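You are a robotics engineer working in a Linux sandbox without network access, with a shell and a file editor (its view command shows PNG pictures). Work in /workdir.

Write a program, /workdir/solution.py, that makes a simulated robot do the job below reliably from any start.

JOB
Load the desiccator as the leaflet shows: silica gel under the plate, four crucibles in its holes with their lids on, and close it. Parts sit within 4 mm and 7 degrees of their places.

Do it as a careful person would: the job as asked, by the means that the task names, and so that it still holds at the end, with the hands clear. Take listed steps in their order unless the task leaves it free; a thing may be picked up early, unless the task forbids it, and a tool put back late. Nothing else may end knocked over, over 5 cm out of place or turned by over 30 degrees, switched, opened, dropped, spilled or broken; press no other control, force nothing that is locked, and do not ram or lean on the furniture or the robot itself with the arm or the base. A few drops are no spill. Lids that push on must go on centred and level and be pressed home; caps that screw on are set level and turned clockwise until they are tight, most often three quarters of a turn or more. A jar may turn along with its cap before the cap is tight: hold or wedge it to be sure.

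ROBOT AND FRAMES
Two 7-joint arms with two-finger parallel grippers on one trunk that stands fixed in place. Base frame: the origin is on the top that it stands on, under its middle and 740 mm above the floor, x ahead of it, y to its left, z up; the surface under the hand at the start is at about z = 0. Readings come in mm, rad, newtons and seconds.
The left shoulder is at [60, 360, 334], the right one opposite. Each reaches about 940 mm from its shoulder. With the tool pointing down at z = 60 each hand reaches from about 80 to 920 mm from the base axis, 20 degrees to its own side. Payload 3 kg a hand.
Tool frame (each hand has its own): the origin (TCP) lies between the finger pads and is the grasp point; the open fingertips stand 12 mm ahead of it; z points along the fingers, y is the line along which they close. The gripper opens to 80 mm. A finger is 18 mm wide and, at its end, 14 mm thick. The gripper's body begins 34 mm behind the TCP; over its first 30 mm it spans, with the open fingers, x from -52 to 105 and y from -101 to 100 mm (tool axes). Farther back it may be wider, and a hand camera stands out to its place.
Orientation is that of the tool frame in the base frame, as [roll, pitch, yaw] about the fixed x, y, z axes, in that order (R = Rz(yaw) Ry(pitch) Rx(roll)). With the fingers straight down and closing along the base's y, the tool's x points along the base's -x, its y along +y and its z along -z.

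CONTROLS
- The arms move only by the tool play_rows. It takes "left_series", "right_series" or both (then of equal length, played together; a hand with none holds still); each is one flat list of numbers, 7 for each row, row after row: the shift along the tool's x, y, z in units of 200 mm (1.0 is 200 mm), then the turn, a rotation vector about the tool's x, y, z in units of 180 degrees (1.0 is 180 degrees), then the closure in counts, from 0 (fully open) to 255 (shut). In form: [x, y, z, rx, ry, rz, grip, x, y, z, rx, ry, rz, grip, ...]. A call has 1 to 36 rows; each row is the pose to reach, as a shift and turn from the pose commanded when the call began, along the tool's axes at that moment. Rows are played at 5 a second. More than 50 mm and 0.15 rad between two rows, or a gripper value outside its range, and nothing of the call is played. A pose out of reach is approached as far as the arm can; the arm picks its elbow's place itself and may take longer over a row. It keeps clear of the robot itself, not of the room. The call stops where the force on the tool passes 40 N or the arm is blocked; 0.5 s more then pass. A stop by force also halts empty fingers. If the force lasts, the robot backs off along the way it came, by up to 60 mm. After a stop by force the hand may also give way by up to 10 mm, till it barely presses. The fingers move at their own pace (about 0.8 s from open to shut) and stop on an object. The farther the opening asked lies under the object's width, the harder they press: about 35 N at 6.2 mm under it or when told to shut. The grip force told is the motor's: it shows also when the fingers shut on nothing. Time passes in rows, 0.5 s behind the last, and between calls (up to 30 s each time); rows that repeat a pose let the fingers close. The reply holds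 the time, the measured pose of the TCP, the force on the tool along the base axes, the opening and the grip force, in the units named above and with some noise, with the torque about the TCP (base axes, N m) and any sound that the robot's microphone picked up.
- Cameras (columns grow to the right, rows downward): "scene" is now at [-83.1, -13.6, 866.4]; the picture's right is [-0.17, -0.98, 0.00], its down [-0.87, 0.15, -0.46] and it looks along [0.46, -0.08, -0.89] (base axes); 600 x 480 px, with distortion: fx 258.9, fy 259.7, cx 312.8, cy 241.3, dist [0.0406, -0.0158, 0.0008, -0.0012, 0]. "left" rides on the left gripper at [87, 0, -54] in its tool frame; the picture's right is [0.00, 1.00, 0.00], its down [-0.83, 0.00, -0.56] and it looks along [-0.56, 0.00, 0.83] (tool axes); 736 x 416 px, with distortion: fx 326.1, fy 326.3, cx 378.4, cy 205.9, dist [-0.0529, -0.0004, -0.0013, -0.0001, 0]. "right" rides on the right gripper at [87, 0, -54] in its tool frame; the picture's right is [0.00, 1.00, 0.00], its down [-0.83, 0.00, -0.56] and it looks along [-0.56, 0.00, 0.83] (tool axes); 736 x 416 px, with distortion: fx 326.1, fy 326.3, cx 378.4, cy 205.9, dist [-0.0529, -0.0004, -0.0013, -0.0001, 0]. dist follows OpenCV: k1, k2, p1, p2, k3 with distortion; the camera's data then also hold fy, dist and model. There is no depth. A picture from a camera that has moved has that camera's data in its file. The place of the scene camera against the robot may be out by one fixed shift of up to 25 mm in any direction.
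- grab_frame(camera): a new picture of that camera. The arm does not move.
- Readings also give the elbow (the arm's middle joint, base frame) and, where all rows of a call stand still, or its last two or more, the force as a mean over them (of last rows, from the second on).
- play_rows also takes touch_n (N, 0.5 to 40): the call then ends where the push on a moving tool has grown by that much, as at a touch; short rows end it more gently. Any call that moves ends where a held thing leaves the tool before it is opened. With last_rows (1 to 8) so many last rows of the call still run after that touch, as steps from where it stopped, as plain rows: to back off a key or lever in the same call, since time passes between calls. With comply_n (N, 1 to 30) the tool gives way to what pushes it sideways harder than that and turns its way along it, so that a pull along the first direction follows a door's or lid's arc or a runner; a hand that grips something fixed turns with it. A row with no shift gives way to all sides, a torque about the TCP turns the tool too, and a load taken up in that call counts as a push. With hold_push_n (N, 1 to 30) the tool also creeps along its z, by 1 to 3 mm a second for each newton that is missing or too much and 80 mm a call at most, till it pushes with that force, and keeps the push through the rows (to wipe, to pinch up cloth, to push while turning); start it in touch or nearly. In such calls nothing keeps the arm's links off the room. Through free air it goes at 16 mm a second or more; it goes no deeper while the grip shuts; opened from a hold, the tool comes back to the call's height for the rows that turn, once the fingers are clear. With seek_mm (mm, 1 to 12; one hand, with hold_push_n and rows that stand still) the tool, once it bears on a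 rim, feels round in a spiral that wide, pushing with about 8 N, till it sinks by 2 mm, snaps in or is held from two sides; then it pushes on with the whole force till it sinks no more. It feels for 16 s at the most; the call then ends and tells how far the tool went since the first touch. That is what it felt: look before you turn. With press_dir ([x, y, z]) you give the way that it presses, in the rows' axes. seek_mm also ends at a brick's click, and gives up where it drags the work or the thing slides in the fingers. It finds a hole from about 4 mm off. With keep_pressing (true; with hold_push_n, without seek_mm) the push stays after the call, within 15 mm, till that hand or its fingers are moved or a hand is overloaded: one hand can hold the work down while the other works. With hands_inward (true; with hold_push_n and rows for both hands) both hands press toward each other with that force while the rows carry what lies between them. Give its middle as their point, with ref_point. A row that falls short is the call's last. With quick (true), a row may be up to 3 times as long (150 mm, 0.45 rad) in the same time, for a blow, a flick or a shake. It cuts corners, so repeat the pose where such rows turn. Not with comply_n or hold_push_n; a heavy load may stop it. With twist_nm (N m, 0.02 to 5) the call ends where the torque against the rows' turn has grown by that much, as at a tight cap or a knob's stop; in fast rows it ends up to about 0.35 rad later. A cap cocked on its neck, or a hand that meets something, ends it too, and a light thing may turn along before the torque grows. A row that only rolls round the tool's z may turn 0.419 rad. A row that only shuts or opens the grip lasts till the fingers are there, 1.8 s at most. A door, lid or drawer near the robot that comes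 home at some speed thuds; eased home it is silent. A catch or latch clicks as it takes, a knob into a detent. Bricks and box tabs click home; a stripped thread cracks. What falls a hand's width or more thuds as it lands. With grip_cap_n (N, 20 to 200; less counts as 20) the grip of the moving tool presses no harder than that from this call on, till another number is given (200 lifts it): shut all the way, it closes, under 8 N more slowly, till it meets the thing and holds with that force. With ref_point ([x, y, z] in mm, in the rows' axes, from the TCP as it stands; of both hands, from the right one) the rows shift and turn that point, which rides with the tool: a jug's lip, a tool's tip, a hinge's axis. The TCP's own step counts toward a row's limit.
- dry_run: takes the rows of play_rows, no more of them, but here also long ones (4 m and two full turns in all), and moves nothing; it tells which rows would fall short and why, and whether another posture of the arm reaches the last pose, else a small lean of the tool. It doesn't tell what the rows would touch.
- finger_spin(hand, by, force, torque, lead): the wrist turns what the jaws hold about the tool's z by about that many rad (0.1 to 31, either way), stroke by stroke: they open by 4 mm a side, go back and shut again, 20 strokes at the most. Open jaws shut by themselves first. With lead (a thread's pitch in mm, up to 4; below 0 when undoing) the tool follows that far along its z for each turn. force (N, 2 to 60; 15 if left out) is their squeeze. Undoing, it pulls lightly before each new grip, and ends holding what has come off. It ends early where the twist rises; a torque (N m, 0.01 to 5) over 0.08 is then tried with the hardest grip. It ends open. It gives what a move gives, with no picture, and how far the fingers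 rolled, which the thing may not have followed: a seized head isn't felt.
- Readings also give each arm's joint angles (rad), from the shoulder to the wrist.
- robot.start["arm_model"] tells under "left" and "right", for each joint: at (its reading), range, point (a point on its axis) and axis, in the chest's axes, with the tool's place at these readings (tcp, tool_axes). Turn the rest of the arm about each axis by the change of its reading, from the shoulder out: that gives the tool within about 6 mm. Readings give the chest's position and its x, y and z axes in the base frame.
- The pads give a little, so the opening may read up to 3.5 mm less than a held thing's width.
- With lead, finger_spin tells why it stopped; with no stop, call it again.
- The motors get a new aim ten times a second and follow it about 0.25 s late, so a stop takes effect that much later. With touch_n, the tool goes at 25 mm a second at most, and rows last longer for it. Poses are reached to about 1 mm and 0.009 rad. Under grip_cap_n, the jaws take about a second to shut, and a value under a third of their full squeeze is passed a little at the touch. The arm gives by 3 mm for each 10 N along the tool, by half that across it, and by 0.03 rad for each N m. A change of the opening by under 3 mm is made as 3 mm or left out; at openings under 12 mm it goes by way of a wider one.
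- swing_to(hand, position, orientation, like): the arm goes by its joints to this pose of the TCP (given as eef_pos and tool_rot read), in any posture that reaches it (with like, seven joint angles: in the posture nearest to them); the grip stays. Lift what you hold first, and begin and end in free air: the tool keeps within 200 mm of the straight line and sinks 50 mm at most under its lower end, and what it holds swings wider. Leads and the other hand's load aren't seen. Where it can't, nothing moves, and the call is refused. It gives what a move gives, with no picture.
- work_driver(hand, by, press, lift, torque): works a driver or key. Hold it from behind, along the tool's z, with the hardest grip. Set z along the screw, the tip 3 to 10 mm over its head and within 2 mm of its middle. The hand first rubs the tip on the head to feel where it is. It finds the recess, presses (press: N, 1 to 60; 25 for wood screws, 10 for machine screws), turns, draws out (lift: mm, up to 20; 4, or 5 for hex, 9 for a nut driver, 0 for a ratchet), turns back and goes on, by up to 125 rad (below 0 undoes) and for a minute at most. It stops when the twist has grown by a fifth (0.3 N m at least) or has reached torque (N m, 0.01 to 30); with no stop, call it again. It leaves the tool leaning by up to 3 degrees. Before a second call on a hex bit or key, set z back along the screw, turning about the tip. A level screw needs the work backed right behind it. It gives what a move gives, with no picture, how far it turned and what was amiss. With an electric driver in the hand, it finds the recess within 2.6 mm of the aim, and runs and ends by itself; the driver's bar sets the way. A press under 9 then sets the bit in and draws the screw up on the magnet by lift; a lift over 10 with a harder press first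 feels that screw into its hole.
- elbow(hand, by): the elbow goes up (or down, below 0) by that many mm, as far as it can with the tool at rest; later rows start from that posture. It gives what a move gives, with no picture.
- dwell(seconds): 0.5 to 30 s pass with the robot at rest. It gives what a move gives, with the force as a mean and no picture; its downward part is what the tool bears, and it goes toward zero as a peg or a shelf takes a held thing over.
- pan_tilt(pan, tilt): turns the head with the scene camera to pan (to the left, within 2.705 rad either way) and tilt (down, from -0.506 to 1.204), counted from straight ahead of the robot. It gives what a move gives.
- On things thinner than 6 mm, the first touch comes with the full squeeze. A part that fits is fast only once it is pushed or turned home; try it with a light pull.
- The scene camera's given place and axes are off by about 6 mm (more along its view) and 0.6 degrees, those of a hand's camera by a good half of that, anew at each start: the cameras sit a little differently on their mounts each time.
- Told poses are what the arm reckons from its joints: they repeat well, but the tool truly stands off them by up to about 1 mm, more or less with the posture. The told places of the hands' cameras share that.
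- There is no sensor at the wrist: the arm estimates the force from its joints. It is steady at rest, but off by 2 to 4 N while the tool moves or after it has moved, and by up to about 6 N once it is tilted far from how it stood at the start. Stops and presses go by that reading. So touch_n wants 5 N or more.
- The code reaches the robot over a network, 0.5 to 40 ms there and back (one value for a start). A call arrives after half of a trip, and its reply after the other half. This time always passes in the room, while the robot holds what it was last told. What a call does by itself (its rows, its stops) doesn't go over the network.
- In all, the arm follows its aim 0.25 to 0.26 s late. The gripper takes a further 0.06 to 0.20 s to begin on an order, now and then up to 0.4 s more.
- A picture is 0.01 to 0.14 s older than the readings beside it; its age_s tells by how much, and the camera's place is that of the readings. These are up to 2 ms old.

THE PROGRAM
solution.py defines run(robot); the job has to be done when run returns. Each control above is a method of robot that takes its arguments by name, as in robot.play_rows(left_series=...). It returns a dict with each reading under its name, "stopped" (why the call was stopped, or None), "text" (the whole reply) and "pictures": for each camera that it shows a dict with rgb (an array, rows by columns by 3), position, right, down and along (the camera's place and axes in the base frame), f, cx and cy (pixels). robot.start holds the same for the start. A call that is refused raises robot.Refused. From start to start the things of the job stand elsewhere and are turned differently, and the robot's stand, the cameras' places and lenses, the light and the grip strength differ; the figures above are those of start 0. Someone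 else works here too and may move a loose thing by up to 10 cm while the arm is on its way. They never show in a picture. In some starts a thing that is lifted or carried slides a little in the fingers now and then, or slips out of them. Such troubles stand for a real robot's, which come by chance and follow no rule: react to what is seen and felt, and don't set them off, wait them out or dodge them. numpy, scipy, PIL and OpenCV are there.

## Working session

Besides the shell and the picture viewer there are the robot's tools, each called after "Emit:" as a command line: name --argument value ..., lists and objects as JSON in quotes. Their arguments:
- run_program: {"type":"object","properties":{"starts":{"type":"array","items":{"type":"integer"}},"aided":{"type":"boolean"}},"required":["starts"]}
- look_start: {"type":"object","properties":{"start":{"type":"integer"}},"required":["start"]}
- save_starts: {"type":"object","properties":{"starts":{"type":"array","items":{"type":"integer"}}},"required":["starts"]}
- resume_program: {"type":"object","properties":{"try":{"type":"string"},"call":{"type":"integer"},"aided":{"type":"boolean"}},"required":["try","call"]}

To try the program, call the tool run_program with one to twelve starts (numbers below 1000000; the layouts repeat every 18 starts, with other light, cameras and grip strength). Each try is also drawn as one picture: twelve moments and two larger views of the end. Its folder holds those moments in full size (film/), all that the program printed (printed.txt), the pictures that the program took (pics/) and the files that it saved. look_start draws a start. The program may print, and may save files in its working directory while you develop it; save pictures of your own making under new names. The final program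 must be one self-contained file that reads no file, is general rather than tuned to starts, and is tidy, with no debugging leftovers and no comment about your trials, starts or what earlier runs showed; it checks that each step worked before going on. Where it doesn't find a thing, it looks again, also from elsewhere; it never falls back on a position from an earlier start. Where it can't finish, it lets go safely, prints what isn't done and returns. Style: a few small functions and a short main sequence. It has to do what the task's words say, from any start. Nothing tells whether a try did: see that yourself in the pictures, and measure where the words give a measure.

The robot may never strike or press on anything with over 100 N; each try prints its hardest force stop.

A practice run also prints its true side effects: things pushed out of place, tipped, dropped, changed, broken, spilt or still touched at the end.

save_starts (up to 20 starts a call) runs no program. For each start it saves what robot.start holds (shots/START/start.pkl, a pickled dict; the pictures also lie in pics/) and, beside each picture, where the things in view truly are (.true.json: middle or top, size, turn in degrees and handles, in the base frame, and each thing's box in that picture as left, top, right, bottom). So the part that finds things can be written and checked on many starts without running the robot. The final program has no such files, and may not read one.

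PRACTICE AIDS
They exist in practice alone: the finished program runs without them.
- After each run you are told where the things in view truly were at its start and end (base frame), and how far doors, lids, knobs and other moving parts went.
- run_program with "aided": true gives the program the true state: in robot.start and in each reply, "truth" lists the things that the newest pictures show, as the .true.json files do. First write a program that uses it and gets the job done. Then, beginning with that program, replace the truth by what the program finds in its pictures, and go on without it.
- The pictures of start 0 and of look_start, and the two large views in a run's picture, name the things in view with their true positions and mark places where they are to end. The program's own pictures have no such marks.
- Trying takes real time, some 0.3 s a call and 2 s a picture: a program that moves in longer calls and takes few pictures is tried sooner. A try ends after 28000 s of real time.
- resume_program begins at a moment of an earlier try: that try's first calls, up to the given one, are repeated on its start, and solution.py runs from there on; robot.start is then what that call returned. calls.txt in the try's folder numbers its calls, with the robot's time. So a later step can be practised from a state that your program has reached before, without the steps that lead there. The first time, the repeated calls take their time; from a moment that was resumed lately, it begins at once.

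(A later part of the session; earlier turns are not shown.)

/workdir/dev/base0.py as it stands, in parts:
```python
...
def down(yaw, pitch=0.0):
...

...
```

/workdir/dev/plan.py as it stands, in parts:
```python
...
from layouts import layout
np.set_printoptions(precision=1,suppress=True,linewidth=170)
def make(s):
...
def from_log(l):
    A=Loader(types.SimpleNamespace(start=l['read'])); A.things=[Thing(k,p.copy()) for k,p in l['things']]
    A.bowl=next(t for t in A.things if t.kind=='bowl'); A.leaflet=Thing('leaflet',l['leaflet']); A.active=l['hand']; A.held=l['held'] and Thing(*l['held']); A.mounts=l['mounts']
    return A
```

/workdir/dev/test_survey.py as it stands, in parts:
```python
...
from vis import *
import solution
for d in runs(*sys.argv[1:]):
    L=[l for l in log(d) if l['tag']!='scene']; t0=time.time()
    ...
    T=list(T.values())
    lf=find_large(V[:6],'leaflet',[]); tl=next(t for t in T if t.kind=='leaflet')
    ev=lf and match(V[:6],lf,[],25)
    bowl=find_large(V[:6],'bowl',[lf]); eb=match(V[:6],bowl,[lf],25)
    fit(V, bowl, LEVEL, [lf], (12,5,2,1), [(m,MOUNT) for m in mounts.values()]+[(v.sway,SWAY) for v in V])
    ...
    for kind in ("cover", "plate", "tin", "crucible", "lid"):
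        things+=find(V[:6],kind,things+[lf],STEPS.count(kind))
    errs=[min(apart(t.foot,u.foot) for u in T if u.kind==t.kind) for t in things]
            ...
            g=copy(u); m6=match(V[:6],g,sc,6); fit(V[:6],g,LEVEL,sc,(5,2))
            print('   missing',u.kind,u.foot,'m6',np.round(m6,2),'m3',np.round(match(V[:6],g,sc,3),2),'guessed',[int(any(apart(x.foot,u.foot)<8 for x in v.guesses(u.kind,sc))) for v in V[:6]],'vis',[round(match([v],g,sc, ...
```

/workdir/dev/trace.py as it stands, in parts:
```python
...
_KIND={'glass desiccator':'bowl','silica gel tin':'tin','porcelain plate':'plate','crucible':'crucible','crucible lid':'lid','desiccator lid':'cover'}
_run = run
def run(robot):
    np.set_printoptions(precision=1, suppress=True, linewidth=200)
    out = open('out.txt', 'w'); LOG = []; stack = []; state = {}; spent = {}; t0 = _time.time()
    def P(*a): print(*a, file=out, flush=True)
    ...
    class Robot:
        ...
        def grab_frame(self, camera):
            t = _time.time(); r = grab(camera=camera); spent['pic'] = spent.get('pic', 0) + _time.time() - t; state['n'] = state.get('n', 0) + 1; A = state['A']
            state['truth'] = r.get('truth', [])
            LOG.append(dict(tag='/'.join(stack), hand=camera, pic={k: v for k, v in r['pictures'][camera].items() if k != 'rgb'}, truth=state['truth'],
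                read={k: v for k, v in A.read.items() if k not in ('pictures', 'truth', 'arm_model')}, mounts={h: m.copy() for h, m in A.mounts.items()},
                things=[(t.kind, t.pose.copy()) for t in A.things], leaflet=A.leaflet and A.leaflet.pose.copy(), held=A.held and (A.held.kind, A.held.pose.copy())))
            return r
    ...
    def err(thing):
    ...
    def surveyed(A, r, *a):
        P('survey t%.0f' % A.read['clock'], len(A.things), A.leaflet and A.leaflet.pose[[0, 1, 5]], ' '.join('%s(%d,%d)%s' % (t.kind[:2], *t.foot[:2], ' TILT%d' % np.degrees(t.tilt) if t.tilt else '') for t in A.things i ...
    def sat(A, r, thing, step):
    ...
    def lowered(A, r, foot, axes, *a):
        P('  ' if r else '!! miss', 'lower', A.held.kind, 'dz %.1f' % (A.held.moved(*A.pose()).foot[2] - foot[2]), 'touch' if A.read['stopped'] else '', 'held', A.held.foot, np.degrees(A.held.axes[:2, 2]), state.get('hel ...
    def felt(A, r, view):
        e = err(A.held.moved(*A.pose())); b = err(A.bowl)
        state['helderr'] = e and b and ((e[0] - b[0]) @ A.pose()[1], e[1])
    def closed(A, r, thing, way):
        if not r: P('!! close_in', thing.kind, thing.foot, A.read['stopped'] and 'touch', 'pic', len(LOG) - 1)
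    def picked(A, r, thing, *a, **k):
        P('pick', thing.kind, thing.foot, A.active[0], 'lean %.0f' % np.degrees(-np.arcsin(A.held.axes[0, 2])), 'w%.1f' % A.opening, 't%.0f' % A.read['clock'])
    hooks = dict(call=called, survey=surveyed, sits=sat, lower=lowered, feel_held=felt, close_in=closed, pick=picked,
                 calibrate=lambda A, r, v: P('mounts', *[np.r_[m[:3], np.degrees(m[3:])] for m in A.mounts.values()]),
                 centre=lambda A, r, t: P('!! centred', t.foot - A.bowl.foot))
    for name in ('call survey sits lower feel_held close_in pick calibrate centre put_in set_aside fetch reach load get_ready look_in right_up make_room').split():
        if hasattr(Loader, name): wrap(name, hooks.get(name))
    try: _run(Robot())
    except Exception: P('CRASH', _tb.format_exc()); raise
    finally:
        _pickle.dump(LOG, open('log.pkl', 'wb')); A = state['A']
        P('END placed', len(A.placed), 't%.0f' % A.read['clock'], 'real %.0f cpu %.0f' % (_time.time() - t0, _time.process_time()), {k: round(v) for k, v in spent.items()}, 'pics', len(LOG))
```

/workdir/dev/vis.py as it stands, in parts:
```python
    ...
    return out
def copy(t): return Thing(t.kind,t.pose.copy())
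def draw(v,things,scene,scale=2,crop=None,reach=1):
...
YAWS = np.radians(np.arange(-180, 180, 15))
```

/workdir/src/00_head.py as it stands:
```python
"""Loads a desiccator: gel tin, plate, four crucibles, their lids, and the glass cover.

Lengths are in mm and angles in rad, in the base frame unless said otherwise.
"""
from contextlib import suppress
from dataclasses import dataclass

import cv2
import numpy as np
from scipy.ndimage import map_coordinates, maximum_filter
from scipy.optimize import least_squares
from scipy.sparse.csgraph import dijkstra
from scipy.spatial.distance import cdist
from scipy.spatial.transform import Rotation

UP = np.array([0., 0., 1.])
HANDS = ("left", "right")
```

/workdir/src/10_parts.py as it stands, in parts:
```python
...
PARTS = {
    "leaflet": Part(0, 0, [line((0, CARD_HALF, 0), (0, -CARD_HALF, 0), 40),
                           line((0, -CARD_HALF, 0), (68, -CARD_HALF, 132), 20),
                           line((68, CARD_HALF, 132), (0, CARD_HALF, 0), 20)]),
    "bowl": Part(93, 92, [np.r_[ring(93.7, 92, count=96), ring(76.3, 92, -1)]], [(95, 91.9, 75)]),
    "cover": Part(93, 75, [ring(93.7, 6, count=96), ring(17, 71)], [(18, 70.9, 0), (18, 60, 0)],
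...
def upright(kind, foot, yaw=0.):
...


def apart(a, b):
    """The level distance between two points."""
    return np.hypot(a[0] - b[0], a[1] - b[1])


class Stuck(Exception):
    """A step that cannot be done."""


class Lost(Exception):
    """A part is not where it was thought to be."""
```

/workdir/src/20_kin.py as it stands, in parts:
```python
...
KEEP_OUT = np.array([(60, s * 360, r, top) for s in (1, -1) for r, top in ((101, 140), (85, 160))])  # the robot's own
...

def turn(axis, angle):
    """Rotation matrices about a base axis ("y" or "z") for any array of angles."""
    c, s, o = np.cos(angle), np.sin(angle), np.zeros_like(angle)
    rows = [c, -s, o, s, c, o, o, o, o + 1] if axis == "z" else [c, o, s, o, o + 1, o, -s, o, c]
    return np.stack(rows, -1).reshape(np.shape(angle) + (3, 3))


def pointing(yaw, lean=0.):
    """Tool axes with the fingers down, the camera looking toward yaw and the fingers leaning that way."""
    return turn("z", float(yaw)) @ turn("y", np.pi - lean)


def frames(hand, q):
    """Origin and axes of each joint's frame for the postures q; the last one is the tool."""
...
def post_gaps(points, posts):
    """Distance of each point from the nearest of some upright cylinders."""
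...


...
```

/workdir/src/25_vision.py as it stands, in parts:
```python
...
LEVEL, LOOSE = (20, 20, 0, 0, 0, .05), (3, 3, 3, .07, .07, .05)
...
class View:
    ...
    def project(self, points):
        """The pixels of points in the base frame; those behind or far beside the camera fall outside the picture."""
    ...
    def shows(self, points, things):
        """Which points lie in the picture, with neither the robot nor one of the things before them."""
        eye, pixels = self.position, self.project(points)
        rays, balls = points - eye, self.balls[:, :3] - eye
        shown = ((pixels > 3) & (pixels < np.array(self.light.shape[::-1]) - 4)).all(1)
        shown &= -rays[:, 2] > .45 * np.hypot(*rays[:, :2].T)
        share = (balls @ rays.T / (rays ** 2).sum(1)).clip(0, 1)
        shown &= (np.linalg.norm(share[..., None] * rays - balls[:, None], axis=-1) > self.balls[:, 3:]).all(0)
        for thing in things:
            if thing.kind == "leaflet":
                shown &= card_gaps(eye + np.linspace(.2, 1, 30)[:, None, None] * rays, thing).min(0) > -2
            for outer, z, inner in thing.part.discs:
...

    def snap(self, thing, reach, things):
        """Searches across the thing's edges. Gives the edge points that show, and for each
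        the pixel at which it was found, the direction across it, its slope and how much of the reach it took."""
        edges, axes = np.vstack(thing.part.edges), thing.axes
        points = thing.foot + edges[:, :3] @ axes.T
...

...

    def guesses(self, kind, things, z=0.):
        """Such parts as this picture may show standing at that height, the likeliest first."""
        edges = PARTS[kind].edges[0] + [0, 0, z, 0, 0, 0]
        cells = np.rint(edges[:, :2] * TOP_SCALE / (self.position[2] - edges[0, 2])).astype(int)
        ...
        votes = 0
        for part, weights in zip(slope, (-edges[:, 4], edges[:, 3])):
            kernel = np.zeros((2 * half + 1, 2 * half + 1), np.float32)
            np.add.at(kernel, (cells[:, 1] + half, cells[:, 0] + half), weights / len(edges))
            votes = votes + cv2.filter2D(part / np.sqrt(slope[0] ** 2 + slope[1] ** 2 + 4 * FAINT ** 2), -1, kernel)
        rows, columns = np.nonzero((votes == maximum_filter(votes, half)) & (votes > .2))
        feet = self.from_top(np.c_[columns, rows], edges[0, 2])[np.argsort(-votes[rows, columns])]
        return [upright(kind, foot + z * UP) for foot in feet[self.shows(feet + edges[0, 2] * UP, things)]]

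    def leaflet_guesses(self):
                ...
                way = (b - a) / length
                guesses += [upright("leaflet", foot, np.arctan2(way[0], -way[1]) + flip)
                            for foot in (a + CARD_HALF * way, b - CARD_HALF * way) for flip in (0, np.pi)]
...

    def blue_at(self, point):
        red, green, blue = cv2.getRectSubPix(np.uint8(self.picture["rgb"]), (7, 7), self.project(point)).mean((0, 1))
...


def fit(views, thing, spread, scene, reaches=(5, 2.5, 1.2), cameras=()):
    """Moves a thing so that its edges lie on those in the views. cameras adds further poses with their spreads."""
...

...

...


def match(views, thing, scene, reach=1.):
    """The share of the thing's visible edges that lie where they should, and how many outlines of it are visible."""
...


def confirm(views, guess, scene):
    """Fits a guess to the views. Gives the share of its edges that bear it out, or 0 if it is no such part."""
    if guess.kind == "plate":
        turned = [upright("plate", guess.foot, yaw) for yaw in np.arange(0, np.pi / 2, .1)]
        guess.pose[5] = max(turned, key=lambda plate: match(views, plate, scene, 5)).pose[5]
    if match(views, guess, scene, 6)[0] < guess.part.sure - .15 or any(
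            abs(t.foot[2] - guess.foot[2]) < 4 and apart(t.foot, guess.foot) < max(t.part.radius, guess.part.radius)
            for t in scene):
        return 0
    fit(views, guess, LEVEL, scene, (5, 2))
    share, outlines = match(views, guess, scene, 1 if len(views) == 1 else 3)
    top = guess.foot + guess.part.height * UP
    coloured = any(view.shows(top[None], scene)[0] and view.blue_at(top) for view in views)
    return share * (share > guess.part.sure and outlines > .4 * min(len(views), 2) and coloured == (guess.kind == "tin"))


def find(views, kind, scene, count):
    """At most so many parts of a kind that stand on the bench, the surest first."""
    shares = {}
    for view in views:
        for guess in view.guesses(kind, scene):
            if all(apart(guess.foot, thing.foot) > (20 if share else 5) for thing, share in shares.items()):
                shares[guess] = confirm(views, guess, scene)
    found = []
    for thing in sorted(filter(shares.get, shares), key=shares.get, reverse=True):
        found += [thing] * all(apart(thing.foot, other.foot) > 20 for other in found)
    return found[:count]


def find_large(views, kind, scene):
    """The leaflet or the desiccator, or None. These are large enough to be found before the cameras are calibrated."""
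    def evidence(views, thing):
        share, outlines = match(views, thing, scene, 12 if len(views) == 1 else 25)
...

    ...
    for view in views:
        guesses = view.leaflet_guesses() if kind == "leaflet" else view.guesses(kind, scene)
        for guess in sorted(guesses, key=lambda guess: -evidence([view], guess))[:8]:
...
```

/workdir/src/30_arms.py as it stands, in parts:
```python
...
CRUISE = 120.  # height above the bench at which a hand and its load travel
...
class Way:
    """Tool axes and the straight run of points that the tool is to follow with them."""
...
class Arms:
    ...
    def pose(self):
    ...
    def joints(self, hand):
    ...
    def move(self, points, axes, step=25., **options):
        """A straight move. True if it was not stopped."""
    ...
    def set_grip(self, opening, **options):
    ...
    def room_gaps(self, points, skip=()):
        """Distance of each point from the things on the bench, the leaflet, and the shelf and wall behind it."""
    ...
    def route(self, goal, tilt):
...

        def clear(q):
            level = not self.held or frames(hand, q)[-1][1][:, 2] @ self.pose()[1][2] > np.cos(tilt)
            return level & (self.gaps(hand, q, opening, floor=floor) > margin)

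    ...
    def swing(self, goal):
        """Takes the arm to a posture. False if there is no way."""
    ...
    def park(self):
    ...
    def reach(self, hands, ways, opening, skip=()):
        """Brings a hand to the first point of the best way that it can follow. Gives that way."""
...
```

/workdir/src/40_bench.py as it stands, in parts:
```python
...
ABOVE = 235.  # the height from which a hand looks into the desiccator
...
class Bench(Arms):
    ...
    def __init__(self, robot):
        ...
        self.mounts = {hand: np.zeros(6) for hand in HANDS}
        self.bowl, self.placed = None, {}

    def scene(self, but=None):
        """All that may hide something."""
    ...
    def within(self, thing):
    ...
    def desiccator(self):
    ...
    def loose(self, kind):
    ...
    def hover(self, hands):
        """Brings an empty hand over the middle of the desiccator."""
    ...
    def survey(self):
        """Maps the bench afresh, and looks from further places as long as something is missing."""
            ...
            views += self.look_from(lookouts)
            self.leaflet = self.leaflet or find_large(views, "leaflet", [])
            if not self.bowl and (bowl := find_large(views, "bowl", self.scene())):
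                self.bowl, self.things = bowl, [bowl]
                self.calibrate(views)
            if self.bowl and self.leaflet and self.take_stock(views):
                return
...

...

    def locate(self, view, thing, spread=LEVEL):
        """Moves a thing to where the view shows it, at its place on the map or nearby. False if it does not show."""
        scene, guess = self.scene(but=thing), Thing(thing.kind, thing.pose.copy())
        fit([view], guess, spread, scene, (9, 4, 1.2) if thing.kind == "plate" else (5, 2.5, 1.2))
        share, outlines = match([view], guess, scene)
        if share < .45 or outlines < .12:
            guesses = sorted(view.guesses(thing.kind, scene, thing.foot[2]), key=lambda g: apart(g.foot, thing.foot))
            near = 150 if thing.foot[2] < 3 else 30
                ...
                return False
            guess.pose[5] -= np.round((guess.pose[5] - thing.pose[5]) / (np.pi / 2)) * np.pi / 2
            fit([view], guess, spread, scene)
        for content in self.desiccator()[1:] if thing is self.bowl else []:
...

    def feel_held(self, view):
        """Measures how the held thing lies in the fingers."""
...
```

```bash
cd /workdir; cp -r src old/src_ctx3; python - <<'EOF'
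import re
def sub(p,a,b,n=1):
    s=open(p).read(); assert a in s,(p,a); open(p,'w').write(s.replace(a,b) if n==0 else s.replace(a,b,n))
# move turn() to the head
s=open('src/20_kin.py').read(); a=s.index('def turn('); b=s.index('def pointing('); turn=s[a:b]; open('src/20_kin.py','w').write(s[:a]+s[b:])
open('src/10_parts.py','w').write('''
class Stuck(Exception):
    """A step that cannot be done."""


class Lost(Exception):
    """A part is not where it was thought to be."""


'''+turn+'''def apart(a, b):
    """The level distance between two points."""
    return np.hypot(a[0] - b[0], a[1] - b[1])


# ---------------------------------------------------------------- the parts

def ring(radius, z, side=1, centre=(0, 0), count=48):
    """Points and directions along a circular edge that is brighter inside (side 1) or outside (side -1)."""
    angle = np.linspace(0, 2 * np.pi, count, endpoint=False)
    out = np.c_[np.cos(angle), np.sin(angle), 0 * angle]
    return np.c_[radius * out + [*centre, z], side * np.cross(UP, out)]


def line(start, end, count):
    """Points and directions along a straight edge that is brighter on its left."""
    return np.c_[np.linspace(start, end, count), np.tile(np.subtract(end, start) / count, (count, 1))]


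@dataclass(eq=False)
class Part:
    kind: str
    radius: float
    height: float
    edges: list  # what shows of it; the first is the one to search for
    discs: list = ()  # what it hides, as flat rings: outer radius, height, inner radius
    sure: float = .6  # the share of its edges that has to show
    width: float = 0.  # between the fingers
    play: float = 15.  # how much wider they open in the desiccator
    hold_z: float = 0.  # where the middle of the pads goes, above its foot
    floor_z: float = 2.  # the lowest that a fingertip may go
    seat_z: float = 0.  # height of its foot in the desiccator
    fallen: float = 0.  # by how much it has tipped over toward its x axis
    hull: np.ndarray = None  # points round a fallen part


def fallen(kind, degrees, width, profile):
    """A part that lies tipped over. profile gives radii and heights, counted from where the fingers take it."""
    hull = np.vstack([ring(*circle)[:, :3] for circle in profile]) @ turn("y", np.radians(degrees)).T
    lift, radius = -hull[:, 2].min(), np.hypot(*hull[:, :2].T).max()
    return Part(kind, radius, np.ptp(hull[:, 2]), [ring(.9 * width / 2, lift)], sure=.7, width=width, hold_z=lift,
                fallen=np.radians(degrees), hull=hull + lift * UP)


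HOLES = 47. * np.array([(1, 0, 0), (0, 1, 0), (-1, 0, 0), (0, -1, 0)])
CARD_HALF, CARD_DEPTH, CARD_TOP = 210., 193., np.array([137., 265.])  # its top edge: how far back, how high
LEAFLET = Part("leaflet", 0, 0, [line((0, CARD_HALF, 0), (0, -CARD_HALF, 0), 40),
                                 line((0, -CARD_HALF, 0), (68, -CARD_HALF, 132), 20),
                                 line((68, CARD_HALF, 132), (0, CARD_HALF, 0), 20)])
BOWL = Part("bowl", 93, 92, [np.r_[ring(93.7, 92, count=96), ring(76.3, 92, -1)]], [(95, 91.9, 75)], width=17.4)
COVER = Part("cover", 93, 75, [ring(93.7, 6, count=96), ring(17, 71)], [(18, 70.9, 0), (18, 60, 0)],
             width=33.7, hold_z=67, floor_z=57, seat_z=92)
PLATE = Part("plate", 74, 47, [ring(74, 6.5, count=96)] + [ring(14.6, 6.5, -1, hole[:2], 24) for hole in HOLES],
             [(75, 6.4, 0), (10, 32, 0), (10, 39, 0), (10, 47, 0)], width=17.6, hold_z=39, floor_z=20, seat_z=42)
TIN = Part("tin", 29, 24, [ring(29.2, 24), ring(27.3, 24, -1)], [(30, z, 0) for z in (0, 12, 23.9)],
           sure=.22, width=57, play=12, hold_z=23, floor_z=5, seat_z=6)
CRUCIBLE = Part("crucible", 19.5, 37, [np.r_[ring(19.75, 37), ring(17.95, 37, -1)]],
                [(12, 1, 0), (17.5, 17, 0), (20.2, 36.9, 0)],
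                sure=.4, width=38.6, play=5.5, hold_z=31.5, floor_z=10, seat_z=32)
LID = Part("lid", 22, 24, [ring(22, 7.3)], [(23, 7.2, 0), (6, 16, 0), (6, 24, 0)],
           sure=.7, width=10.9, hold_z=20.5, floor_z=11.5, seat_z=62.7)
FALLEN = ([fallen("tin", tilt, 57, [(29, -12), (29, 12)]) for tilt in (90, 180)]
          + [fallen("crucible", tilt, 37, [(10.5, -22), (19.75, 15)]) for tilt in (76, 180)]
          + [fallen("lid", 138, 43, [(22, -3.6), (22, 3.6), (5.5, 20)])])
STEPS = [TIN, PLATE] + 4 * [CRUCIBLE] + 4 * [LID] + [COVER]


@dataclass(eq=False)
class Thing:
    part: Part
    pose: np.ndarray  # the middle of its underside, its tilt as a turn about x and y, and its yaw

    @property
    def kind(self):
        return self.part.kind

    @property
    def foot(self):
        return self.pose[:3]

    @property
    def axes(self):
        return cv2.Rodrigues(self.pose[3:] * [1, 1, 0])[0] @ turn("z", self.pose[5])

    @property
    def tilt(self):
        return np.hypot(*self.pose[3:5])

    def moved(self, position, axes):
        """This thing, posed in a frame with that origin and those axes, as posed outside that frame."""
        axes, foot = axes @ self.axes, position + axes @ self.foot
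        heading = np.arctan2(axes[1, 2], axes[0, 2])
        tilt = np.arccos(axes[2, 2].clip(-1, 1)) * np.array([-np.sin(heading), np.cos(heading), 0])
        spin = cv2.Rodrigues(tilt)[0].T @ axes
        return Thing(self.part, np.r_[foot, tilt[:2], np.arctan2(spin[1, 0], spin[0, 0])])


def standing(part, foot, yaw=0.):
    return Thing(part, np.r_[foot, 0, 0, yaw].astype(float))

''')
open('src/00_head.py','w').write(open('src/00_head.py').read().rstrip('\n')+'\n\n')

p='src/25_vision.py'
sub(p,'if thing.kind == "leaflet":','if thing.part is LEAFLET:')
sub(p,'''    def snap(self''','''    def outline(self, thing):
        """Points and directions along the outline of a fallen part, in its own frame."""
        hull = thing.part.hull
        pixels = np.float32(self.project(thing.foot + hull @ thing.axes.T))
        corners = cv2.convexHull(pixels, clockwise=True, returnPoints=False).ravel()
        corners = np.r_[corners, corners[0]]
        run = np.r_[0, np.linalg.norm(np.diff(pixels[corners], axis=0), axis=1).cumsum()]
        path = np.column_stack([np.interp(np.linspace(0, run[-1], 49), run, column) for column in hull[corners].T])
        return np.c_[(path[1:] + path[:-1]) / 2, np.diff(path, axis=0)]

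    def snap(self''')
sub(p,'edges, axes = np.vstack(thing.part.edges), thing.axes','edges, axes = self.outline(thing) if thing.part.fallen else np.vstack(thing.part.edges), thing.axes')
sub(p,'def guesses(self, kind, things, z=0.):','def guesses(self, part, things, z=0.):')
sub(p,'edges = PARTS[kind].edges[0] +','edges = part.edges[0] +')
sub(p,'''        for part, weights in zip(slope,''','''        for rise, weights in zip(slope,''')
sub(p,'cv2.filter2D(part / np.sqrt','cv2.filter2D(rise / np.sqrt')
sub(p,'upright(kind, foot + z * UP)','standing(part, foot + z * UP)')
sub(p,'upright("leaflet", foot','standing(LEAFLET, foot')
s=open(p).read(); s=s[:s.index('def confirm(')]+'''def confirm(views, guess, scene):
    """Fits a guess to the views. Gives the share of its edges that bear it out, or 0 if it is no such part."""
    part = guess.part
    if any(abs(t.foot[2] - guess.foot[2]) < 4 and apart(t.foot, guess.foot) < max(t.part.radius, part.radius)
           for t in scene):
        return 0
    if part is PLATE or part.fallen:
        turned = [standing(part, guess.foot, yaw) for yaw in np.arange(16) * np.pi / (8 if part.fallen else 32)]
        guess.pose[5] = max(turned, key=lambda thing: match(views, thing, scene, 6)).pose[5]
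    if match(views, guess, scene, 9 if part.fallen else 6)[0] < part.sure - .15:
        return 0
    fit(views, guess, LEVEL, scene, (8, 5, 2) if part.fallen else (5, 2))
    share, outlines = match(views, guess, scene, 1 if len(views) == 1 else 3)
    top = guess.foot + part.height * UP
    blue = any(view.shows(top[None], scene)[0] and view.blue_at(top) for view in views)
    return share * (share > part.sure and outlines > .4 * min(len(views), 2) and (part.fallen or blue == (part is TIN)))


def find(views, parts, scene, count):
    """At most so many of these parts on the bench, the surest first."""
    shares = {}
    for part, view in product(parts * count and parts, views):
        for guess in view.guesses(part, scene)[:3 if part.fallen else None]:
            if all(apart(guess.foot, t.foot) > (20 if share else 5) for t, share in shares.items() if t.part is part):
                shares[guess] = confirm(views, guess, scene)
    found = []
    for thing in sorted(filter(shares.get, shares), key=shares.get, reverse=True):
        found += [thing] * all(apart(thing.foot, other.foot) > 20 for other in found)
    return found[:count]


'''+s[s.index('def find_large'):]
s=s.replace('def find_large(views, kind, scene)','def find_large(views, part, scene)').replace('if kind == "leaflet" else view.guesses(kind, scene)','if part is LEAFLET else view.guesses(part, scene)')
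s=s.replace('product(parts * count and parts, views)','product(parts, views)')
open(p,'w').write(s)
sub('src/00_head.py','from dataclasses import dataclass\n','from dataclasses import dataclass\nfrom itertools import product\n')

p='src/30_arms.py'
sub(p,'''            level = not self.held or frames(hand, q)[-1][1][:, 2] @ self.pose()[1][2] > np.cos(tilt)
''','''            level = not self.held or frames(hand, q)[-1][1][:, 2] @ ups[0] > np.cos(tilt)
''')
sub(p,'''
        def clear(q):''','''        ups = frames(hand, ends)[-1][1][:, 2]
        tilt += np.arccos(min(ups[0] @ ups[1], 1))

        def clear(q):''')

p='src/40_bench.py'
sub(p,'find_large(views, "leaflet", [])','find_large(views, LEAFLET, [])')
sub(p,'find_large(views, "bowl", self.scene())','find_large(views, BOWL, self.scene())')
sub(p,'self.bowl, self.things = bowl, [bowl]','self.bowl, self.things, self.home = bowl, [bowl], bowl.foot.copy()')
sub(p,'self.bowl, self.placed = None, {}','self.bowl, self.home, self.placed = None, None, {}  # home is where the desiccator stood at first')
s=open(p).read(); a=s.index('            if self.bowl and self.leaflet and self.take_stock'); b=s.index('    def locate(')
s=s[:a]+'''            if self.bowl and self.leaflet:
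                fit(views, self.leaflet, LEVEL, [], (12, 5, 2))
                self.things = self.desiccator()
                for part in (COVER, PLATE, TIN, CRUCIBLE, LID):
                    self.look_for([part], views)
                if len(self.things) > len(STEPS):
                    return
        if not (self.bowl and self.leaflet):
            raise Stuck("the desiccator or its leaflet is nowhere to be seen")
        for kind in ("tin", "crucible", "lid"):
            self.look_for([part for part in FALLEN if part.kind == kind], views)

    def missing(self, kind):
        return sum(part.kind == kind for part in STEPS) - sum(thing.kind == kind for thing in self.things)

    def look_for(self, parts, views):
        if self.missing(parts[0].kind) > 0:
            self.things += find(views, parts, self.scene(), self.missing(parts[0].kind))

'''+s[b:]
s=s.replace('Thing(thing.kind, thing.pose.copy())','Thing(thing.part, thing.pose.copy())').replace('if thing.kind == "plate" else','if thing.part is PLATE else').replace('view.guesses(thing.kind,','view.guesses(thing.part,')
s=s.replace('''            guess.pose[5] -= np.round((guess.pose[5] - thing.pose[5]) / (np.pi / 2)) * np.pi / 2
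''','''            if thing.part is PLATE:  # its holes keep their numbers
                guess.pose[5] -= np.round((guess.pose[5] - thing.pose[5]) / (np.pi / 2)) * np.pi / 2
''')
open(p,'w').write(s)
EOF
sed -n '/^def grasp_point/,$p' src/50_job.py | head -5
```

```text
def grasp_point(thing, axes):
    """Where the TCP goes so that the pads lie on the thing's axis."""
    reach_down = 9 * (abs(axes[2, 0]) + abs(axes[2, 2]))
    return thing.foot + max(thing.part.hold_z, thing.part.floor_z + reach_down) * thing.axes[:, 2] - 3 * axes[:, 2]
Traceback (most recent call last):
  File "<stdin>", line 173, in <module>
  File "<stdin>", line 3, in sub
AssertionError: ('src/00_head.py', 'from dataclasses import dataclass\n')
```

```bash
cd /workdir; python - <<'EOF'
def sub(p,a,b):
    s=open(p).read(); assert a in s,(p,a); open(p,'w').write(s.replace(a,b,1))
s=open('old/src_ctx3/00_head.py').read().rstrip('\n')+'\n\n'
open('src/00_head.py','w').write(s.replace('from dataclasses import dataclass\n','from dataclasses import dataclass\nfrom itertools import product\n'))
p='src/30_arms.py'
sub(p,'''frames(hand, q)[-1][1][:, 2] @ self.pose()[1][2] > np.cos(tilt)''','''frames(hand, q)[-1][1][:, 2] @ ups[0] > np.cos(tilt)''')
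sub(p,'''
        def clear(q):''','''        ups = frames(hand, ends)[-1][1][:, 2]
        tilt += np.arccos(min(ups[0] @ ups[1], 1))

        def clear(q):''')
p='src/40_bench.py'
sub(p,'find_large(views, "leaflet", [])','find_large(views, LEAFLET, [])')
sub(p,'find_large(views, "bowl", self.scene())','find_large(views, BOWL, self.scene())')
sub(p,'self.bowl, self.things = bowl, [bowl]','self.bowl, self.things, self.home = bowl, [bowl], bowl.foot.copy()')
sub(p,'self.bowl, self.placed = None, {}','self.bowl = self.home = None  # home is where the desiccator stood at first\n        self.placed = {}  # the thing of each step that is done')
s=open(p).read(); a=s.index('            if self.bowl and self.leaflet and self.take_stock'); b=s.index('    def locate(')
s=s[:a]+'''            if self.bowl and self.leaflet:
                fit(views, self.leaflet, LEVEL, [], (12, 5, 2))
                self.things = self.desiccator()
                for part in (COVER, PLATE, TIN, CRUCIBLE, LID):
                    self.look_for([part], views)
                if len(self.things) > len(STEPS):
                    return
        if not (self.bowl and self.leaflet):
            raise Stuck("the desiccator or its leaflet is nowhere to be seen")
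        for kind in ("tin", "crucible", "lid"):
            self.look_for([part for part in FALLEN if part.kind == kind], views)

    def missing(self, kind):
        return sum(part.kind == kind for part in STEPS) - sum(thing.kind == kind for thing in self.things)

    def look_for(self, parts, views):
        if self.missing(parts[0].kind) > 0:
            self.things += find(views, parts, self.scene(), self.missing(parts[0].kind))

'''+s[b:]
s=s.replace('Thing(thing.kind, thing.pose.copy())','Thing(thing.part, thing.pose.copy())').replace('if thing.kind == "plate" else','if thing.part is PLATE else').replace('view.guesses(thing.kind,','view.guesses(thing.part,')
s=s.replace('''            guess.pose[5] -= np.round((guess.pose[5] - thing.pose[5]) / (np.pi / 2)) * np.pi / 2
''','''            if thing.part is PLATE:  # its holes keep their numbers
                guess.pose[5] -= np.round((guess.pose[5] - thing.pose[5]) / (np.pi / 2)) * np.pi / 2
''')
open(p,'w').write(s)

p='src/25_vision.py'
s=open(p).read(); a=s.index('    def blue_at'); b=s.index('def fit(')
s=s[:a]+'''    def shows_gel(self, thing, things):
        """Whether the middle of the thing's upper end shows, and is blue."""
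        part = thing.part
        point = thing.foot + thing.axes @ (part.hull[-48:].mean(0) if part.fallen else part.height * UP)
        red, green, blue = cv2.getRectSubPix(np.uint8(self.picture["rgb"]), (5, 5), self.project(point)).mean((0, 1))
        return blue > 1.3 * max(red, green) and self.shows(point[None], things)[0]


'''+s[b:]
s=s.replace('''        guess.pose[5] = max(turned, key=lambda thing: match(views, thing, scene, 6)).pose[5]
''','''        guess.pose[5] = max(turned, key=lambda t: match(views, t, scene, 6)[0] + .05 * blue(t)).pose[5]
''').replace('''    part = guess.part
    if any(abs''','''    def blue(thing):
        return sum(view.shows_gel(thing, scene) for view in views)

    part = guess.part
    if any(abs''').replace('''    top = guess.foot + part.height * UP
    blue = any(view.shows(top[None], scene)[0] and view.blue_at(top) for view in views)
    return share * (share > part.sure and outlines > .4 * min(len(views), 2) and (part.fallen or blue == (part is TIN)))
''','''    colour_fits = part.fallen > 0 or bool(blue(guess)) == (part is TIN)
    return share * (share > part.sure and outlines > .4 * min(len(views), 2) and colour_fits)
''')
open(p,'w').write(s)
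EOF
cat > src/50_job.py <<'EOF'

# ---------------------------------------------------------------- handling

GRIP_N, TOUCH_N = 30, 6
LEANS = {0: 0, 15: 6, -15: 6, -30: 6, -45: 7, 27: 8, -56: 9}  # degrees, and what each costs: it means a second grasp
LOWEST = 61.  # of the TCP in the desiccator; below that the hand would sit on the flange
BOTH = dict.fromkeys(HANDS, 0)


def grasp_point(thing, axes):
    """Where the TCP goes so that the pads lie on the thing's axis."""
    reach_down = 9 * (abs(axes[2, 0]) + abs(axes[2, 2]))
    return thing.foot + max(thing.part.hold_z, thing.part.floor_z + reach_down) * thing.axes[:, 2] - 3 * axes[:, 2]


def grasp_ways(thing, yaws=None):
    """Ways along the tool's axis to a grasp, from well above or, at a cost, from close by."""
    if yaws is not None:
        choices = [(yaw, 0, 0) for yaw in yaws]
    elif thing.part.fallen:  # the fingers close across it, and the hand leans so that it has far to turn
        choices = [(thing.pose[5], lean, (lean - min(LEANS)) / 5) for lean in LEANS]
        choices += [(thing.pose[5] + np.pi, lean, (max(LEANS) - lean) / 5) for lean in LEANS]
    else:
        choices = [(yaw, lean, cost) for lean, cost in LEANS.items() for yaw in YAWS]
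    choices = [(pointing(yaw, np.radians(lean)), cost) for yaw, lean, cost in choices]
    return [Way(axes, grasp_point(thing, axes) - np.outer([back, back / 2, 0], axes[:, 2]), cost + extra)
            for axes, cost in choices for back, extra in ((CRUISE, 0), (60, 2))]


class Handler(Bench):
    """Takes things up and sets them down."""

    def grasp_cost(self, thing, hands, skip=()):
        return self.cost(hands, grasp_ways(thing), thing.part.width + 22, [thing, *skip])

    def close_in(self, thing, way):
        """Goes down a way to a grasp, looking again from afar and from close by. False if the thing has moved."""
        planned = thing.pose.copy()

        def still_there():
            return apart(thing.foot, planned) < 8 and not (thing.part.fallen and abs(thing.pose[5] - planned[5]) > .2)

        if not self.locate(self.view(), thing, LOOSE if self.within(thing) else LEVEL):
            raise Lost(f"the {thing.kind} is gone")
        if not still_there():
            return False
        self.move(grasp_point(thing, way.axes) - (thing.part.height - thing.part.hold_z + 26) * way.axes[:, 2], way.axes)
        if not self.within(thing) and not (self.locate(self.view(), thing) and still_there()):
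            return False
        return self.move(grasp_point(thing, way.axes), way.axes, step=5, touch_n=8)

    def pick(self, thing, hands, yaws=None):
        inside = self.within(thing)
        opening = thing.part.width + (thing.part.play if inside else 22)
        for _ in range(5):
            way = self.reach(hands, grasp_ways(thing, yaws), opening, self.desiccator() if inside else [thing])
            self.set_grip(opening)
            if self.close_in(thing, way):
                self.set_grip(0, grip_cap_n=GRIP_N)
                if abs(self.opening - thing.part.width) < 4:
                    position, axes = self.pose()
                    self.things.remove(thing)
                    self.held = thing.moved(-position @ axes, axes.T)
                    self.move([position + 15 * UP, way.points[0]], way.axes)
                    return
                self.set_grip(opening)
            self.move([self.pose()[0] - 20 * way.axes[:, 2], way.points[0]], way.axes)
        raise Lost(f"the {thing.kind} could not be grasped")

    def hang(self, axes):
        """From the TCP to the point under the held thing on which it would come down."""
        thing = self.held.moved(0, axes)
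        return thing.foot + (UP * (thing.part.hull @ thing.axes[2]).min() if thing.part.fallen else 0)

    def lower(self, spot, axes):
        """Takes the held thing straight down to a spot. False if it met something on the way."""
        end, inside = spot - self.hang(axes), apart(spot, self.bowl.foot) < 80
        self.move([[*end[:2], self.pose()[0][2] - 10], end + (115 - spot[2] if inside else 25) * UP], axes)
        end[2] = max(end[2], LOWEST * inside)
        if self.move(end + 4 * UP, axes, step=4, touch_n=TOUCH_N):
            self.move(end, axes, step=1, touch_n=TOUCH_N)
        return self.pose()[0][2] - end[2] < 2.3

    def release(self, z):
        """Lets go of the held thing, which is to come to rest at that height."""
        thing, self.held = self.held.moved(*self.pose()), None
        self.set_grip(thing.part.width + thing.part.play)
        thing.pose[2:5] = z, 0, 0
        self.things.append(thing)

    def withdraw(self):
        """Backs the hand up and out of the things."""
        position, axes = self.pose()
        if position[2] < 170:
            self.move([position - 25 * axes[:, 2], position - 25 * axes[:, 2] + (170 - position[2]) * UP], axes)

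    def set_aside(self):
        """Sets the held thing down on a free patch of the bench, as nearly upright as the hand can turn it."""
        held, spots = self.held, np.array([(x, y, 0.) for x in range(200, 640, 40) for y in range(-400, 401, 40)])
        room = np.minimum(self.room_gaps(spots + 20 * UP), post_gaps(spots, KEEP_OUT) - 40) - held.part.radius
        costs = np.maximum(70 - room, 0) / 10 + np.linalg.norm(spots - [400, 0, 0], axis=1) / 70
        lean = -np.arcsin(held.axes[0, 2]) - np.sign(held.axes[0, 0]) * held.part.fallen
        turns = [pointing(yaw, lean.clip(*np.radians([min(LEANS), max(LEANS)]))) for yaw in YAWS[::2]]
        ways = [Way(axes, spots[i] - self.hang(axes) + np.outer([100, 50, 0], UP), costs[i], spots[i])
                for i in np.flatnonzero(room > 20) for axes in turns]
        way = self.reach({self.active: 0}, ways, held.part.width + held.part.play)
        self.feel_held(self.view())
        self.lower(way.note, way.axes)
        self.release(0)
        self.withdraw()
        if held.part.fallen:
            self.survey()

    def slide_bowl(self, goal):
        """Takes the desiccator by its flange and slides it over the bench."""
        shift, opening = goal - self.bowl.foot, BOWL.width + 8
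        ways = []
        for side, yaw in product((1, -1), (1, -1)):
            flange = side * 85 * shift / np.linalg.norm(shift) + 91 * UP
            points = self.bowl.foot + flange + [CRUISE * UP, 0 * UP, shift]
            ways.append(Way(pointing(np.arctan2(shift[1], shift[0]) + yaw * np.pi / 2), points, 1 - side, flange))
        way = self.reach(BOTH, ways, opening, self.desiccator())
        self.set_grip(opening)
        if not self.locate(self.view(), self.bowl):
            raise Lost("the desiccator is gone")
        point = self.bowl.foot + way.note
        self.move(point + 30 * UP, way.axes)
        if self.move(point, way.axes, step=5, touch_n=8):
            self.set_grip(0, grip_cap_n=GRIP_N)
            self.move(point + shift, way.axes, step=2, touch_n=25)
            self.set_grip(opening)
        self.move(self.pose()[0] + CRUISE * UP, way.axes)
        self.locate(self.view(), self.bowl)

    def make_room(self, thing):
        """Clears the way to a thing: sets a neighbour aside, or else slides the desiccator a little away from it."""
        others = [other for other in self.things if other is not thing and other not in self.desiccator()]
        for other in sorted(others, key=lambda other: apart(other.foot, thing.foot) - other.part.radius)[:3]:
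            if max(self.grasp_cost(thing, BOTH, [other]), self.grasp_cost(other, BOTH)) < np.inf:
                self.pick(other, BOTH)
                return self.set_aside()
        spots = self.home + ring(40, 0, count=16)[:, :3]
        spots = spots[self.room_gaps(spots + 10 * UP, self.desiccator()) > BOWL.radius]
        goal = max(spots, key=lambda spot: apart(spot, thing.foot), default=self.bowl.foot)
        if apart(goal, self.bowl.foot) < 10:
            raise Stuck(f"no arm gets at the {thing.kind}")
        self.slide_bowl(goal)


# ---------------------------------------------------------------- the job

class Loader(Handler):
    """Puts the parts in their seats and checks them there."""

    def seat(self, step):
        """Where the foot of a step's part belongs, and the thing that it sits on."""
        part = STEPS[step]
        host = self.placed[1] if part is CRUCIBLE else self.placed[step - 4] if part is LID else self.bowl
        foot = host.foot + (host.axes @ HOLES[step - 2] if part is CRUCIBLE else 0)
        return np.r_[foot[:2], part.seat_z], host

    def seat_yaws(self, step):
        """Near the wall, the fingers only have room when they close along it."""
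        x, y, _ = self.seat(step)[0] - self.bowl.foot
        return np.arctan2(y, x) + np.array([0, np.pi]) if np.hypot(x, y) > 20 else YAWS

    def seat_ways(self, step, hang):
        """Ways from above the desiccator down to a seat, for a part whose foot lies at hang in the tool's frame."""
        ways = []
        for axes in map(pointing, self.seat_yaws(step)):
            end = self.seat(step)[0] - axes @ hang
            heights = [ABOVE - 40, 140, max(end[2], LOWEST)]
            ways.append(Way(axes, np.array([self.bowl.foot + ABOVE * UP] + [[*end[:2], z] for z in heights])))
        return ways

    def fetch(self, part, step):
        """Takes up such a part with the fingers straight down, in a hand that can take it to the step's seat."""
        ways = self.seat_ways(step, (part.hold_z + 3) * UP)
        costs = {hand: self.cost({hand: 0}, ways, part.width + part.play, self.desiccator()) for hand in HANDS}
        hands = {hand: min(cost - min(costs.values()), 8) for hand, cost in costs.items()}
        for _ in range(8):
            costs = {thing: self.grasp_cost(thing, hands) for thing in self.loose(part.kind)}
            if not costs:
                raise Lost(f"no {part.kind} is to be seen")
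            thing = min(costs, key=costs.get)
            if costs[thing] == np.inf:
                self.make_room(thing)
                continue
            self.pick(thing, hands)
            if hands[self.active] < 8 and thing.part is part and self.held.axes[2, 2] < -.99:
                return
            self.set_aside()
        raise Stuck(f"no hand can take a {part.kind} to its place")

    def look_in(self, step):
        """A picture from above the desiccator, with the desiccator and the host of a step's part measured in it."""
        view = self.view()
        if not self.locate(view, self.bowl):
            raise Lost("the desiccator is gone")
        host = self.seat(step)[1]
        if host is not self.bowl:
            self.locate(view, host, (1, 1, 0, 0, 0, .05))
        return view

    def levelled(self, axes):
        """These tool axes, leaned a little if the held part would otherwise come down askew."""
        thing = self.held.moved(0, axes)
        if thing.tilt * thing.part.radius < 1.8:
            return axes
        return cv2.Rodrigues(thing.pose[3:] * [-1, -1, 0] * min(1, .09 / thing.tilt))[0] @ axes

    def put_in(self, step):
        """Seats the held part and lets go of it. If it does not go in, it is set aside for a fresh grasp."""
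        opening = self.held.part.width + self.held.part.play
        for _ in range(3):
            way = self.reach({self.active: 0}, self.seat_ways(step, self.held.foot), opening, self.desiccator())
            self.feel_held(self.look_in(step))
            if apart(self.bowl.foot, way.points[0]) > 8:
                continue
            seated = self.lower(self.seat(step)[0], self.levelled(way.axes))
            if seated:
                self.release(STEPS[step].seat_z)
            self.withdraw()
            self.move(way.points[0], way.axes)
            if seated:
                return
        self.set_aside()

    def sits(self, thing, step):
        """Whether a part in the desiccator is well within 4 mm and 7 degrees of its seat."""
        if not self.active or np.linalg.norm(self.pose()[0] - self.bowl.foot - ABOVE * UP) > 20:
            self.hover(BOTH)
        for _ in range(2):
            view = self.look_in(step)
            thing.pose[2:5] = thing.part.seat_z, 0, 0
            seen = self.locate(view, thing, LOOSE)
            if seen and thing.tilt < np.radians(5) and abs(thing.foot[2] - thing.part.seat_z) < 3:
                thing.pose[2:5] = thing.part.seat_z, 0, 0
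                fit([view], thing, LEVEL, self.scene(), (2, 1))
                if thing.part is CRUCIBLE:  # it can only be this low in a hole, so it shows how the plate is turned
                    x, y, _ = thing.foot - self.placed[1].foot
                    self.placed[1].pose[5] = np.arctan2(y, x) - (step - 2) * np.pi / 2
                if apart(thing.foot, self.seat(step)[0]) < 3:
                    return True
            posture = self.joints(self.active)
            self.swing(np.r_[posture[:6], posture[6] + (2 if posture[6] < -.8 else -2)])
        if not seen:
            self.things.remove(thing)
            raise Lost(f"the {thing.kind} does not show in the desiccator")
        return False

    def centre(self, tin):
        """The fingers cannot reach the tin on the desiccator's floor, so it is drawn along with a crucible's foot."""
        self.fetch(CRUCIBLE, 0)
        for _ in range(4):
            way = self.reach({self.active: 0}, self.seat_ways(0, self.held.foot), 45, self.desiccator())
            view = self.look_in(0)
            self.feel_held(view)
            miss = (self.bowl.foot - tin.foot) * [1, 1, 0] if self.locate(view, tin) else 0 * UP
            if np.linalg.norm(miss) < 2:
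                break
            self.lower(tin.foot + (TIN.height - 2.5) * UP, way.axes)
            position, axes = self.pose()
            self.move(position + miss * (1 + 3 / np.linalg.norm(miss)) - .7 * UP, axes, step=2)
            self.move([self.pose()[0] + 30 * UP, way.points[0]], axes)
        self.set_aside()

    def load(self, step):
        """Sees to it that a step's part sits in its seat."""
        part = STEPS[step]
        self.placed.pop(step, None)
        for _ in range(8):
            try:
                thing = next(filter(self.within, self.loose(part.kind)), None)
                if thing and self.sits(thing, step):
                    self.placed[step] = thing
                    return
                if thing and part is TIN:
                    self.centre(thing)
                    continue
                if thing:
                    self.pick(thing, BOTH, self.seat_yaws(step))
                else:
                    self.fetch(part, step)
                self.put_in(step)
            except Lost:
                self.withdraw()
                self.set_grip(30)
                self.survey()
                if self.missing(part.kind) and not any(map(self.within, self.loose(part.kind))):
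                    self.things.append(standing(part, self.seat(step)[0]))
        raise Stuck(f"the {part.kind} would not go into its place")

    def get_ready(self):
        for self.active in HANDS:
            position, axes = self.pose()
            self.grip[self.active] = 160
            self.move([*position[:2], 450], axes, step=40)
        for self.active in HANDS:
            self.park()

    def stand_down(self):
        """Sets down whatever is still held and takes the hands away."""
        with suppress(Stuck, Lost):
            if self.held:
                self.withdraw()
                self.set_aside()
        with suppress(Stuck, Lost):
            if self.active:
                self.withdraw()
                self.park()


# Each crucible is looked at again before the lids go on, and each lid before the cover.
ORDER = [0, 1, 2, 3, 4, 5, 2, 3, 4, 6, 7, 8, 9, 6, 7, 8, 10]


def run(robot):
    loader = Loader(robot)
    try:
        loader.get_ready()
        loader.survey()
        for step in ORDER:
            loader.load(step)
        print("The desiccator is loaded and closed.")
    except (Stuck, robot.Refused) as why:
        left = [part.kind for step, part in enumerate(STEPS) if step not in loader.placed]
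        print(f"Stopped: {why}. Not in place: {', '.join(left)}.")
    loader.stand_down()
EOF
python - <<'EOF'
def sub(p,a,b):
    s=open(p).read(); assert a in s,(p,a); open(p,'w').write(s.replace(a,b))
p='/workdir/dev/trace.py'
sub(p,"things=[(t.kind, t.pose.copy()) for t in A.things]","things=[(_name(t), t.pose.copy()) for t in A.things]")
sub(p,"(A.held.kind, A.held.pose.copy())","(_name(A.held), A.held.pose.copy())")
sub(p,"_run = run\n","_run = run\ndef _name(t): return t.kind + ('/%.0f' % np.degrees(t.part.fallen) if t.part.fallen else '')\n")
sub(p,"' TILT%d' % np.degrees(t.tilt) if t.tilt else ''","' FALLEN%.0f yaw %.0f' % tuple(np.degrees([t.part.fallen, t.pose[5]])) if t.part.fallen else ''")
sub(p,"P('survey t%.0f' % A.read['clock'], len(A.things), A.leaflet and A.leaflet.pose[[0, 1, 5]], ' '.join(","P('survey t%.0f' % A.read['clock'], len(A.things), 'pic', len(LOG) - 1, 'call', state['n'], ' '.join(")
sub(p,"for t in A.things if not A.within(t)))","for t in A.things if t.part.fallen), [(t['name'], t['centre'], t['tilt'], t['yaw']) for t in {t['name'] + str(t['centre']): t for l in LOG[-6:] for t in l['truth'] if t['tilt'] > 10 and t['name'] in _KIND}.values()])")
sub(p,"P('pick', thing.kind,","P('pick', _name(thing),")
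sub(p,"(A.held.moved(*A.pose()).foot[2] - foot[2])","(A.pose()[0][2] + A.hang(A.pose()[1])[2] - foot[2])")
sub(p,"right_up make_room","slide_bowl make_room")
sub(p,"centre=lambda","slide_bowl=lambda A, r, g: P('!! slid', g, A.bowl.foot, err(A.bowl)), make_room=lambda A, r, t: P('!! made room', t.kind, t.foot), centre=lambda")
COMPAT='''
PARTS={p.kind:p for p in (LEAFLET,BOWL,COVER,PLATE,TIN,CRUCIBLE,LID)}; PARTS.update({'%s/%.0f'%(p.kind,np.degrees(p.fallen)):p for p in FALLEN})
def upright(k,foot,yaw=0.): return standing(PARTS[k],foot,yaw)
'''
p='/workdir/dev/vis.py'
sub(p,"np.set_printoptions",COMPAT+"np.set_printoptions"); sub(p,"Thing(k,p.copy())","Thing(PARTS[k],p.copy())"); sub(p,"Thing(t.kind,","Thing(t.part,")
p='/workdir/dev/plan.py'
sub(p,"np.set_printoptions",COMPAT+"np.set_printoptions"); sub(p,"Thing(k,p.copy())","Thing(PARTS[k],p.copy())"); sub(p,"Thing('leaflet',","Thing(LEAFLET,"); sub(p,"Thing(*l['held'])","Thing(PARTS[l['held'][0]],l['held'][1])")
p='/workdir/dev/test_survey.py'
sub(p,"'leaflet',[])","LEAFLET,[])"); sub(p,"'bowl',[lf])","BOWL,[lf])"); sub(p,"find(V[:6],kind,things+[lf],STEPS.count(kind))","find(V[:6],[PARTS[kind]],things+[lf],STEPS.count(PARTS[kind]))"); sub(p,"v.guesses(u.kind","v.guesses(u.part"); sub(p,"v.blue_at(u.foot+u.part.height*UP)","v.shows_gel(u,[])"); sub(p,"import solution\n","")
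EOF
bash dev/build.sh; python dev/test_survey.py 016 | cut -c1-100
```

```text
 1109 total
016_start19 12 maxerr 2.5 leaflet [2.05 0.14 0.  ] -0.3 ev 1.18 evb 1.53 t 29
016_start20 12 maxerr 1.2 leaflet [ 0.05 -0.33  0.  ] -0.7 ev 0.86 evb 1.71 t 40
016_start29 12 maxerr 1.7 leaflet [ 1.68 -0.5   0.  ] 360.4 ev 1.08 evb 1.18 t 37
016_start30 12 maxerr 1.8 leaflet [2.43 1.14 0.  ] 359.8 ev 0.92 evb 1.51 t 38
016_start33 12 maxerr 1.0 leaflet [ 2.77 -1.95  0.  ] 0.5 ev 1.56 evb 1.27 t 25
016_start35 12 maxerr 1.5 leaflet [ 2.63 -1.51  0.  ] 359.8 ev 1.18 evb 1.76 t 40
```

```bash
cd /workdir; cat > dev/probe_tip.py <<'EOF'

import dataclasses as _dc
_PROF = {'tin': (57, [(29, -12), (29, 12)]), 'crucible': (37, [(10.5, -22), (19.75, 15)]), 'lid': (43, [(22, -3.6), (22, 3.6), (5.5, 20)])}
_survey = Loader.survey
def _tip(A, thing):
    if thing.part.fallen:
        part = _dc.replace(thing.part, hull=thing.part.hull * [-1, -1, 1], fallen=1.45); yaws = [thing.pose[5] + np.pi]
    else:
        part = _dc.replace(fallen(thing.kind, 0, *_PROF[thing.kind]), fallen=1.45); yaws = YAWS[::2]
        if thing.kind == 'lid': part = _dc.replace(part, width=10.9, hold_z=20.5, floor_z=11.5)
    thing.part = part
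    def c(y): thing.pose[5] = y; return A.grasp_cost(thing, BOTH)
    thing.pose[5] = min(yaws, key=c)
    A.pick(thing, BOTH); A.set_aside()
def _probe(A):
    if getattr(A, 'probing', 0): return
    _survey(A)
    if hasattr(A, 'probing'): return
    A.probing = 1
    for kind in ('tin', 'crucible', 'crucible', 'lid'):
        with suppress(Stuck, Lost): _tip(A, min([t for t in A.loose(kind) if not t.part.fallen], key=lambda t: A.grasp_cost(t, BOTH)))
    _survey(A)
    if STAGE > 1:
        for kind in ('tin', 'crucible'):
            with suppress(Stuck, Lost, StopIteration): _tip(A, next(t for t in A.loose(kind) if t.part.fallen))
        _survey(A)
    A.probing = 0
    if STOP: raise Stuck('probe done')
Loader.survey = _probe
EOF
(cat src/*.py; echo "STAGE=2; STOP=True"; cat dev/probe_tip.py dev/trace.py) > solution.py; python -c "import solution"
```

```text
(no output)
```

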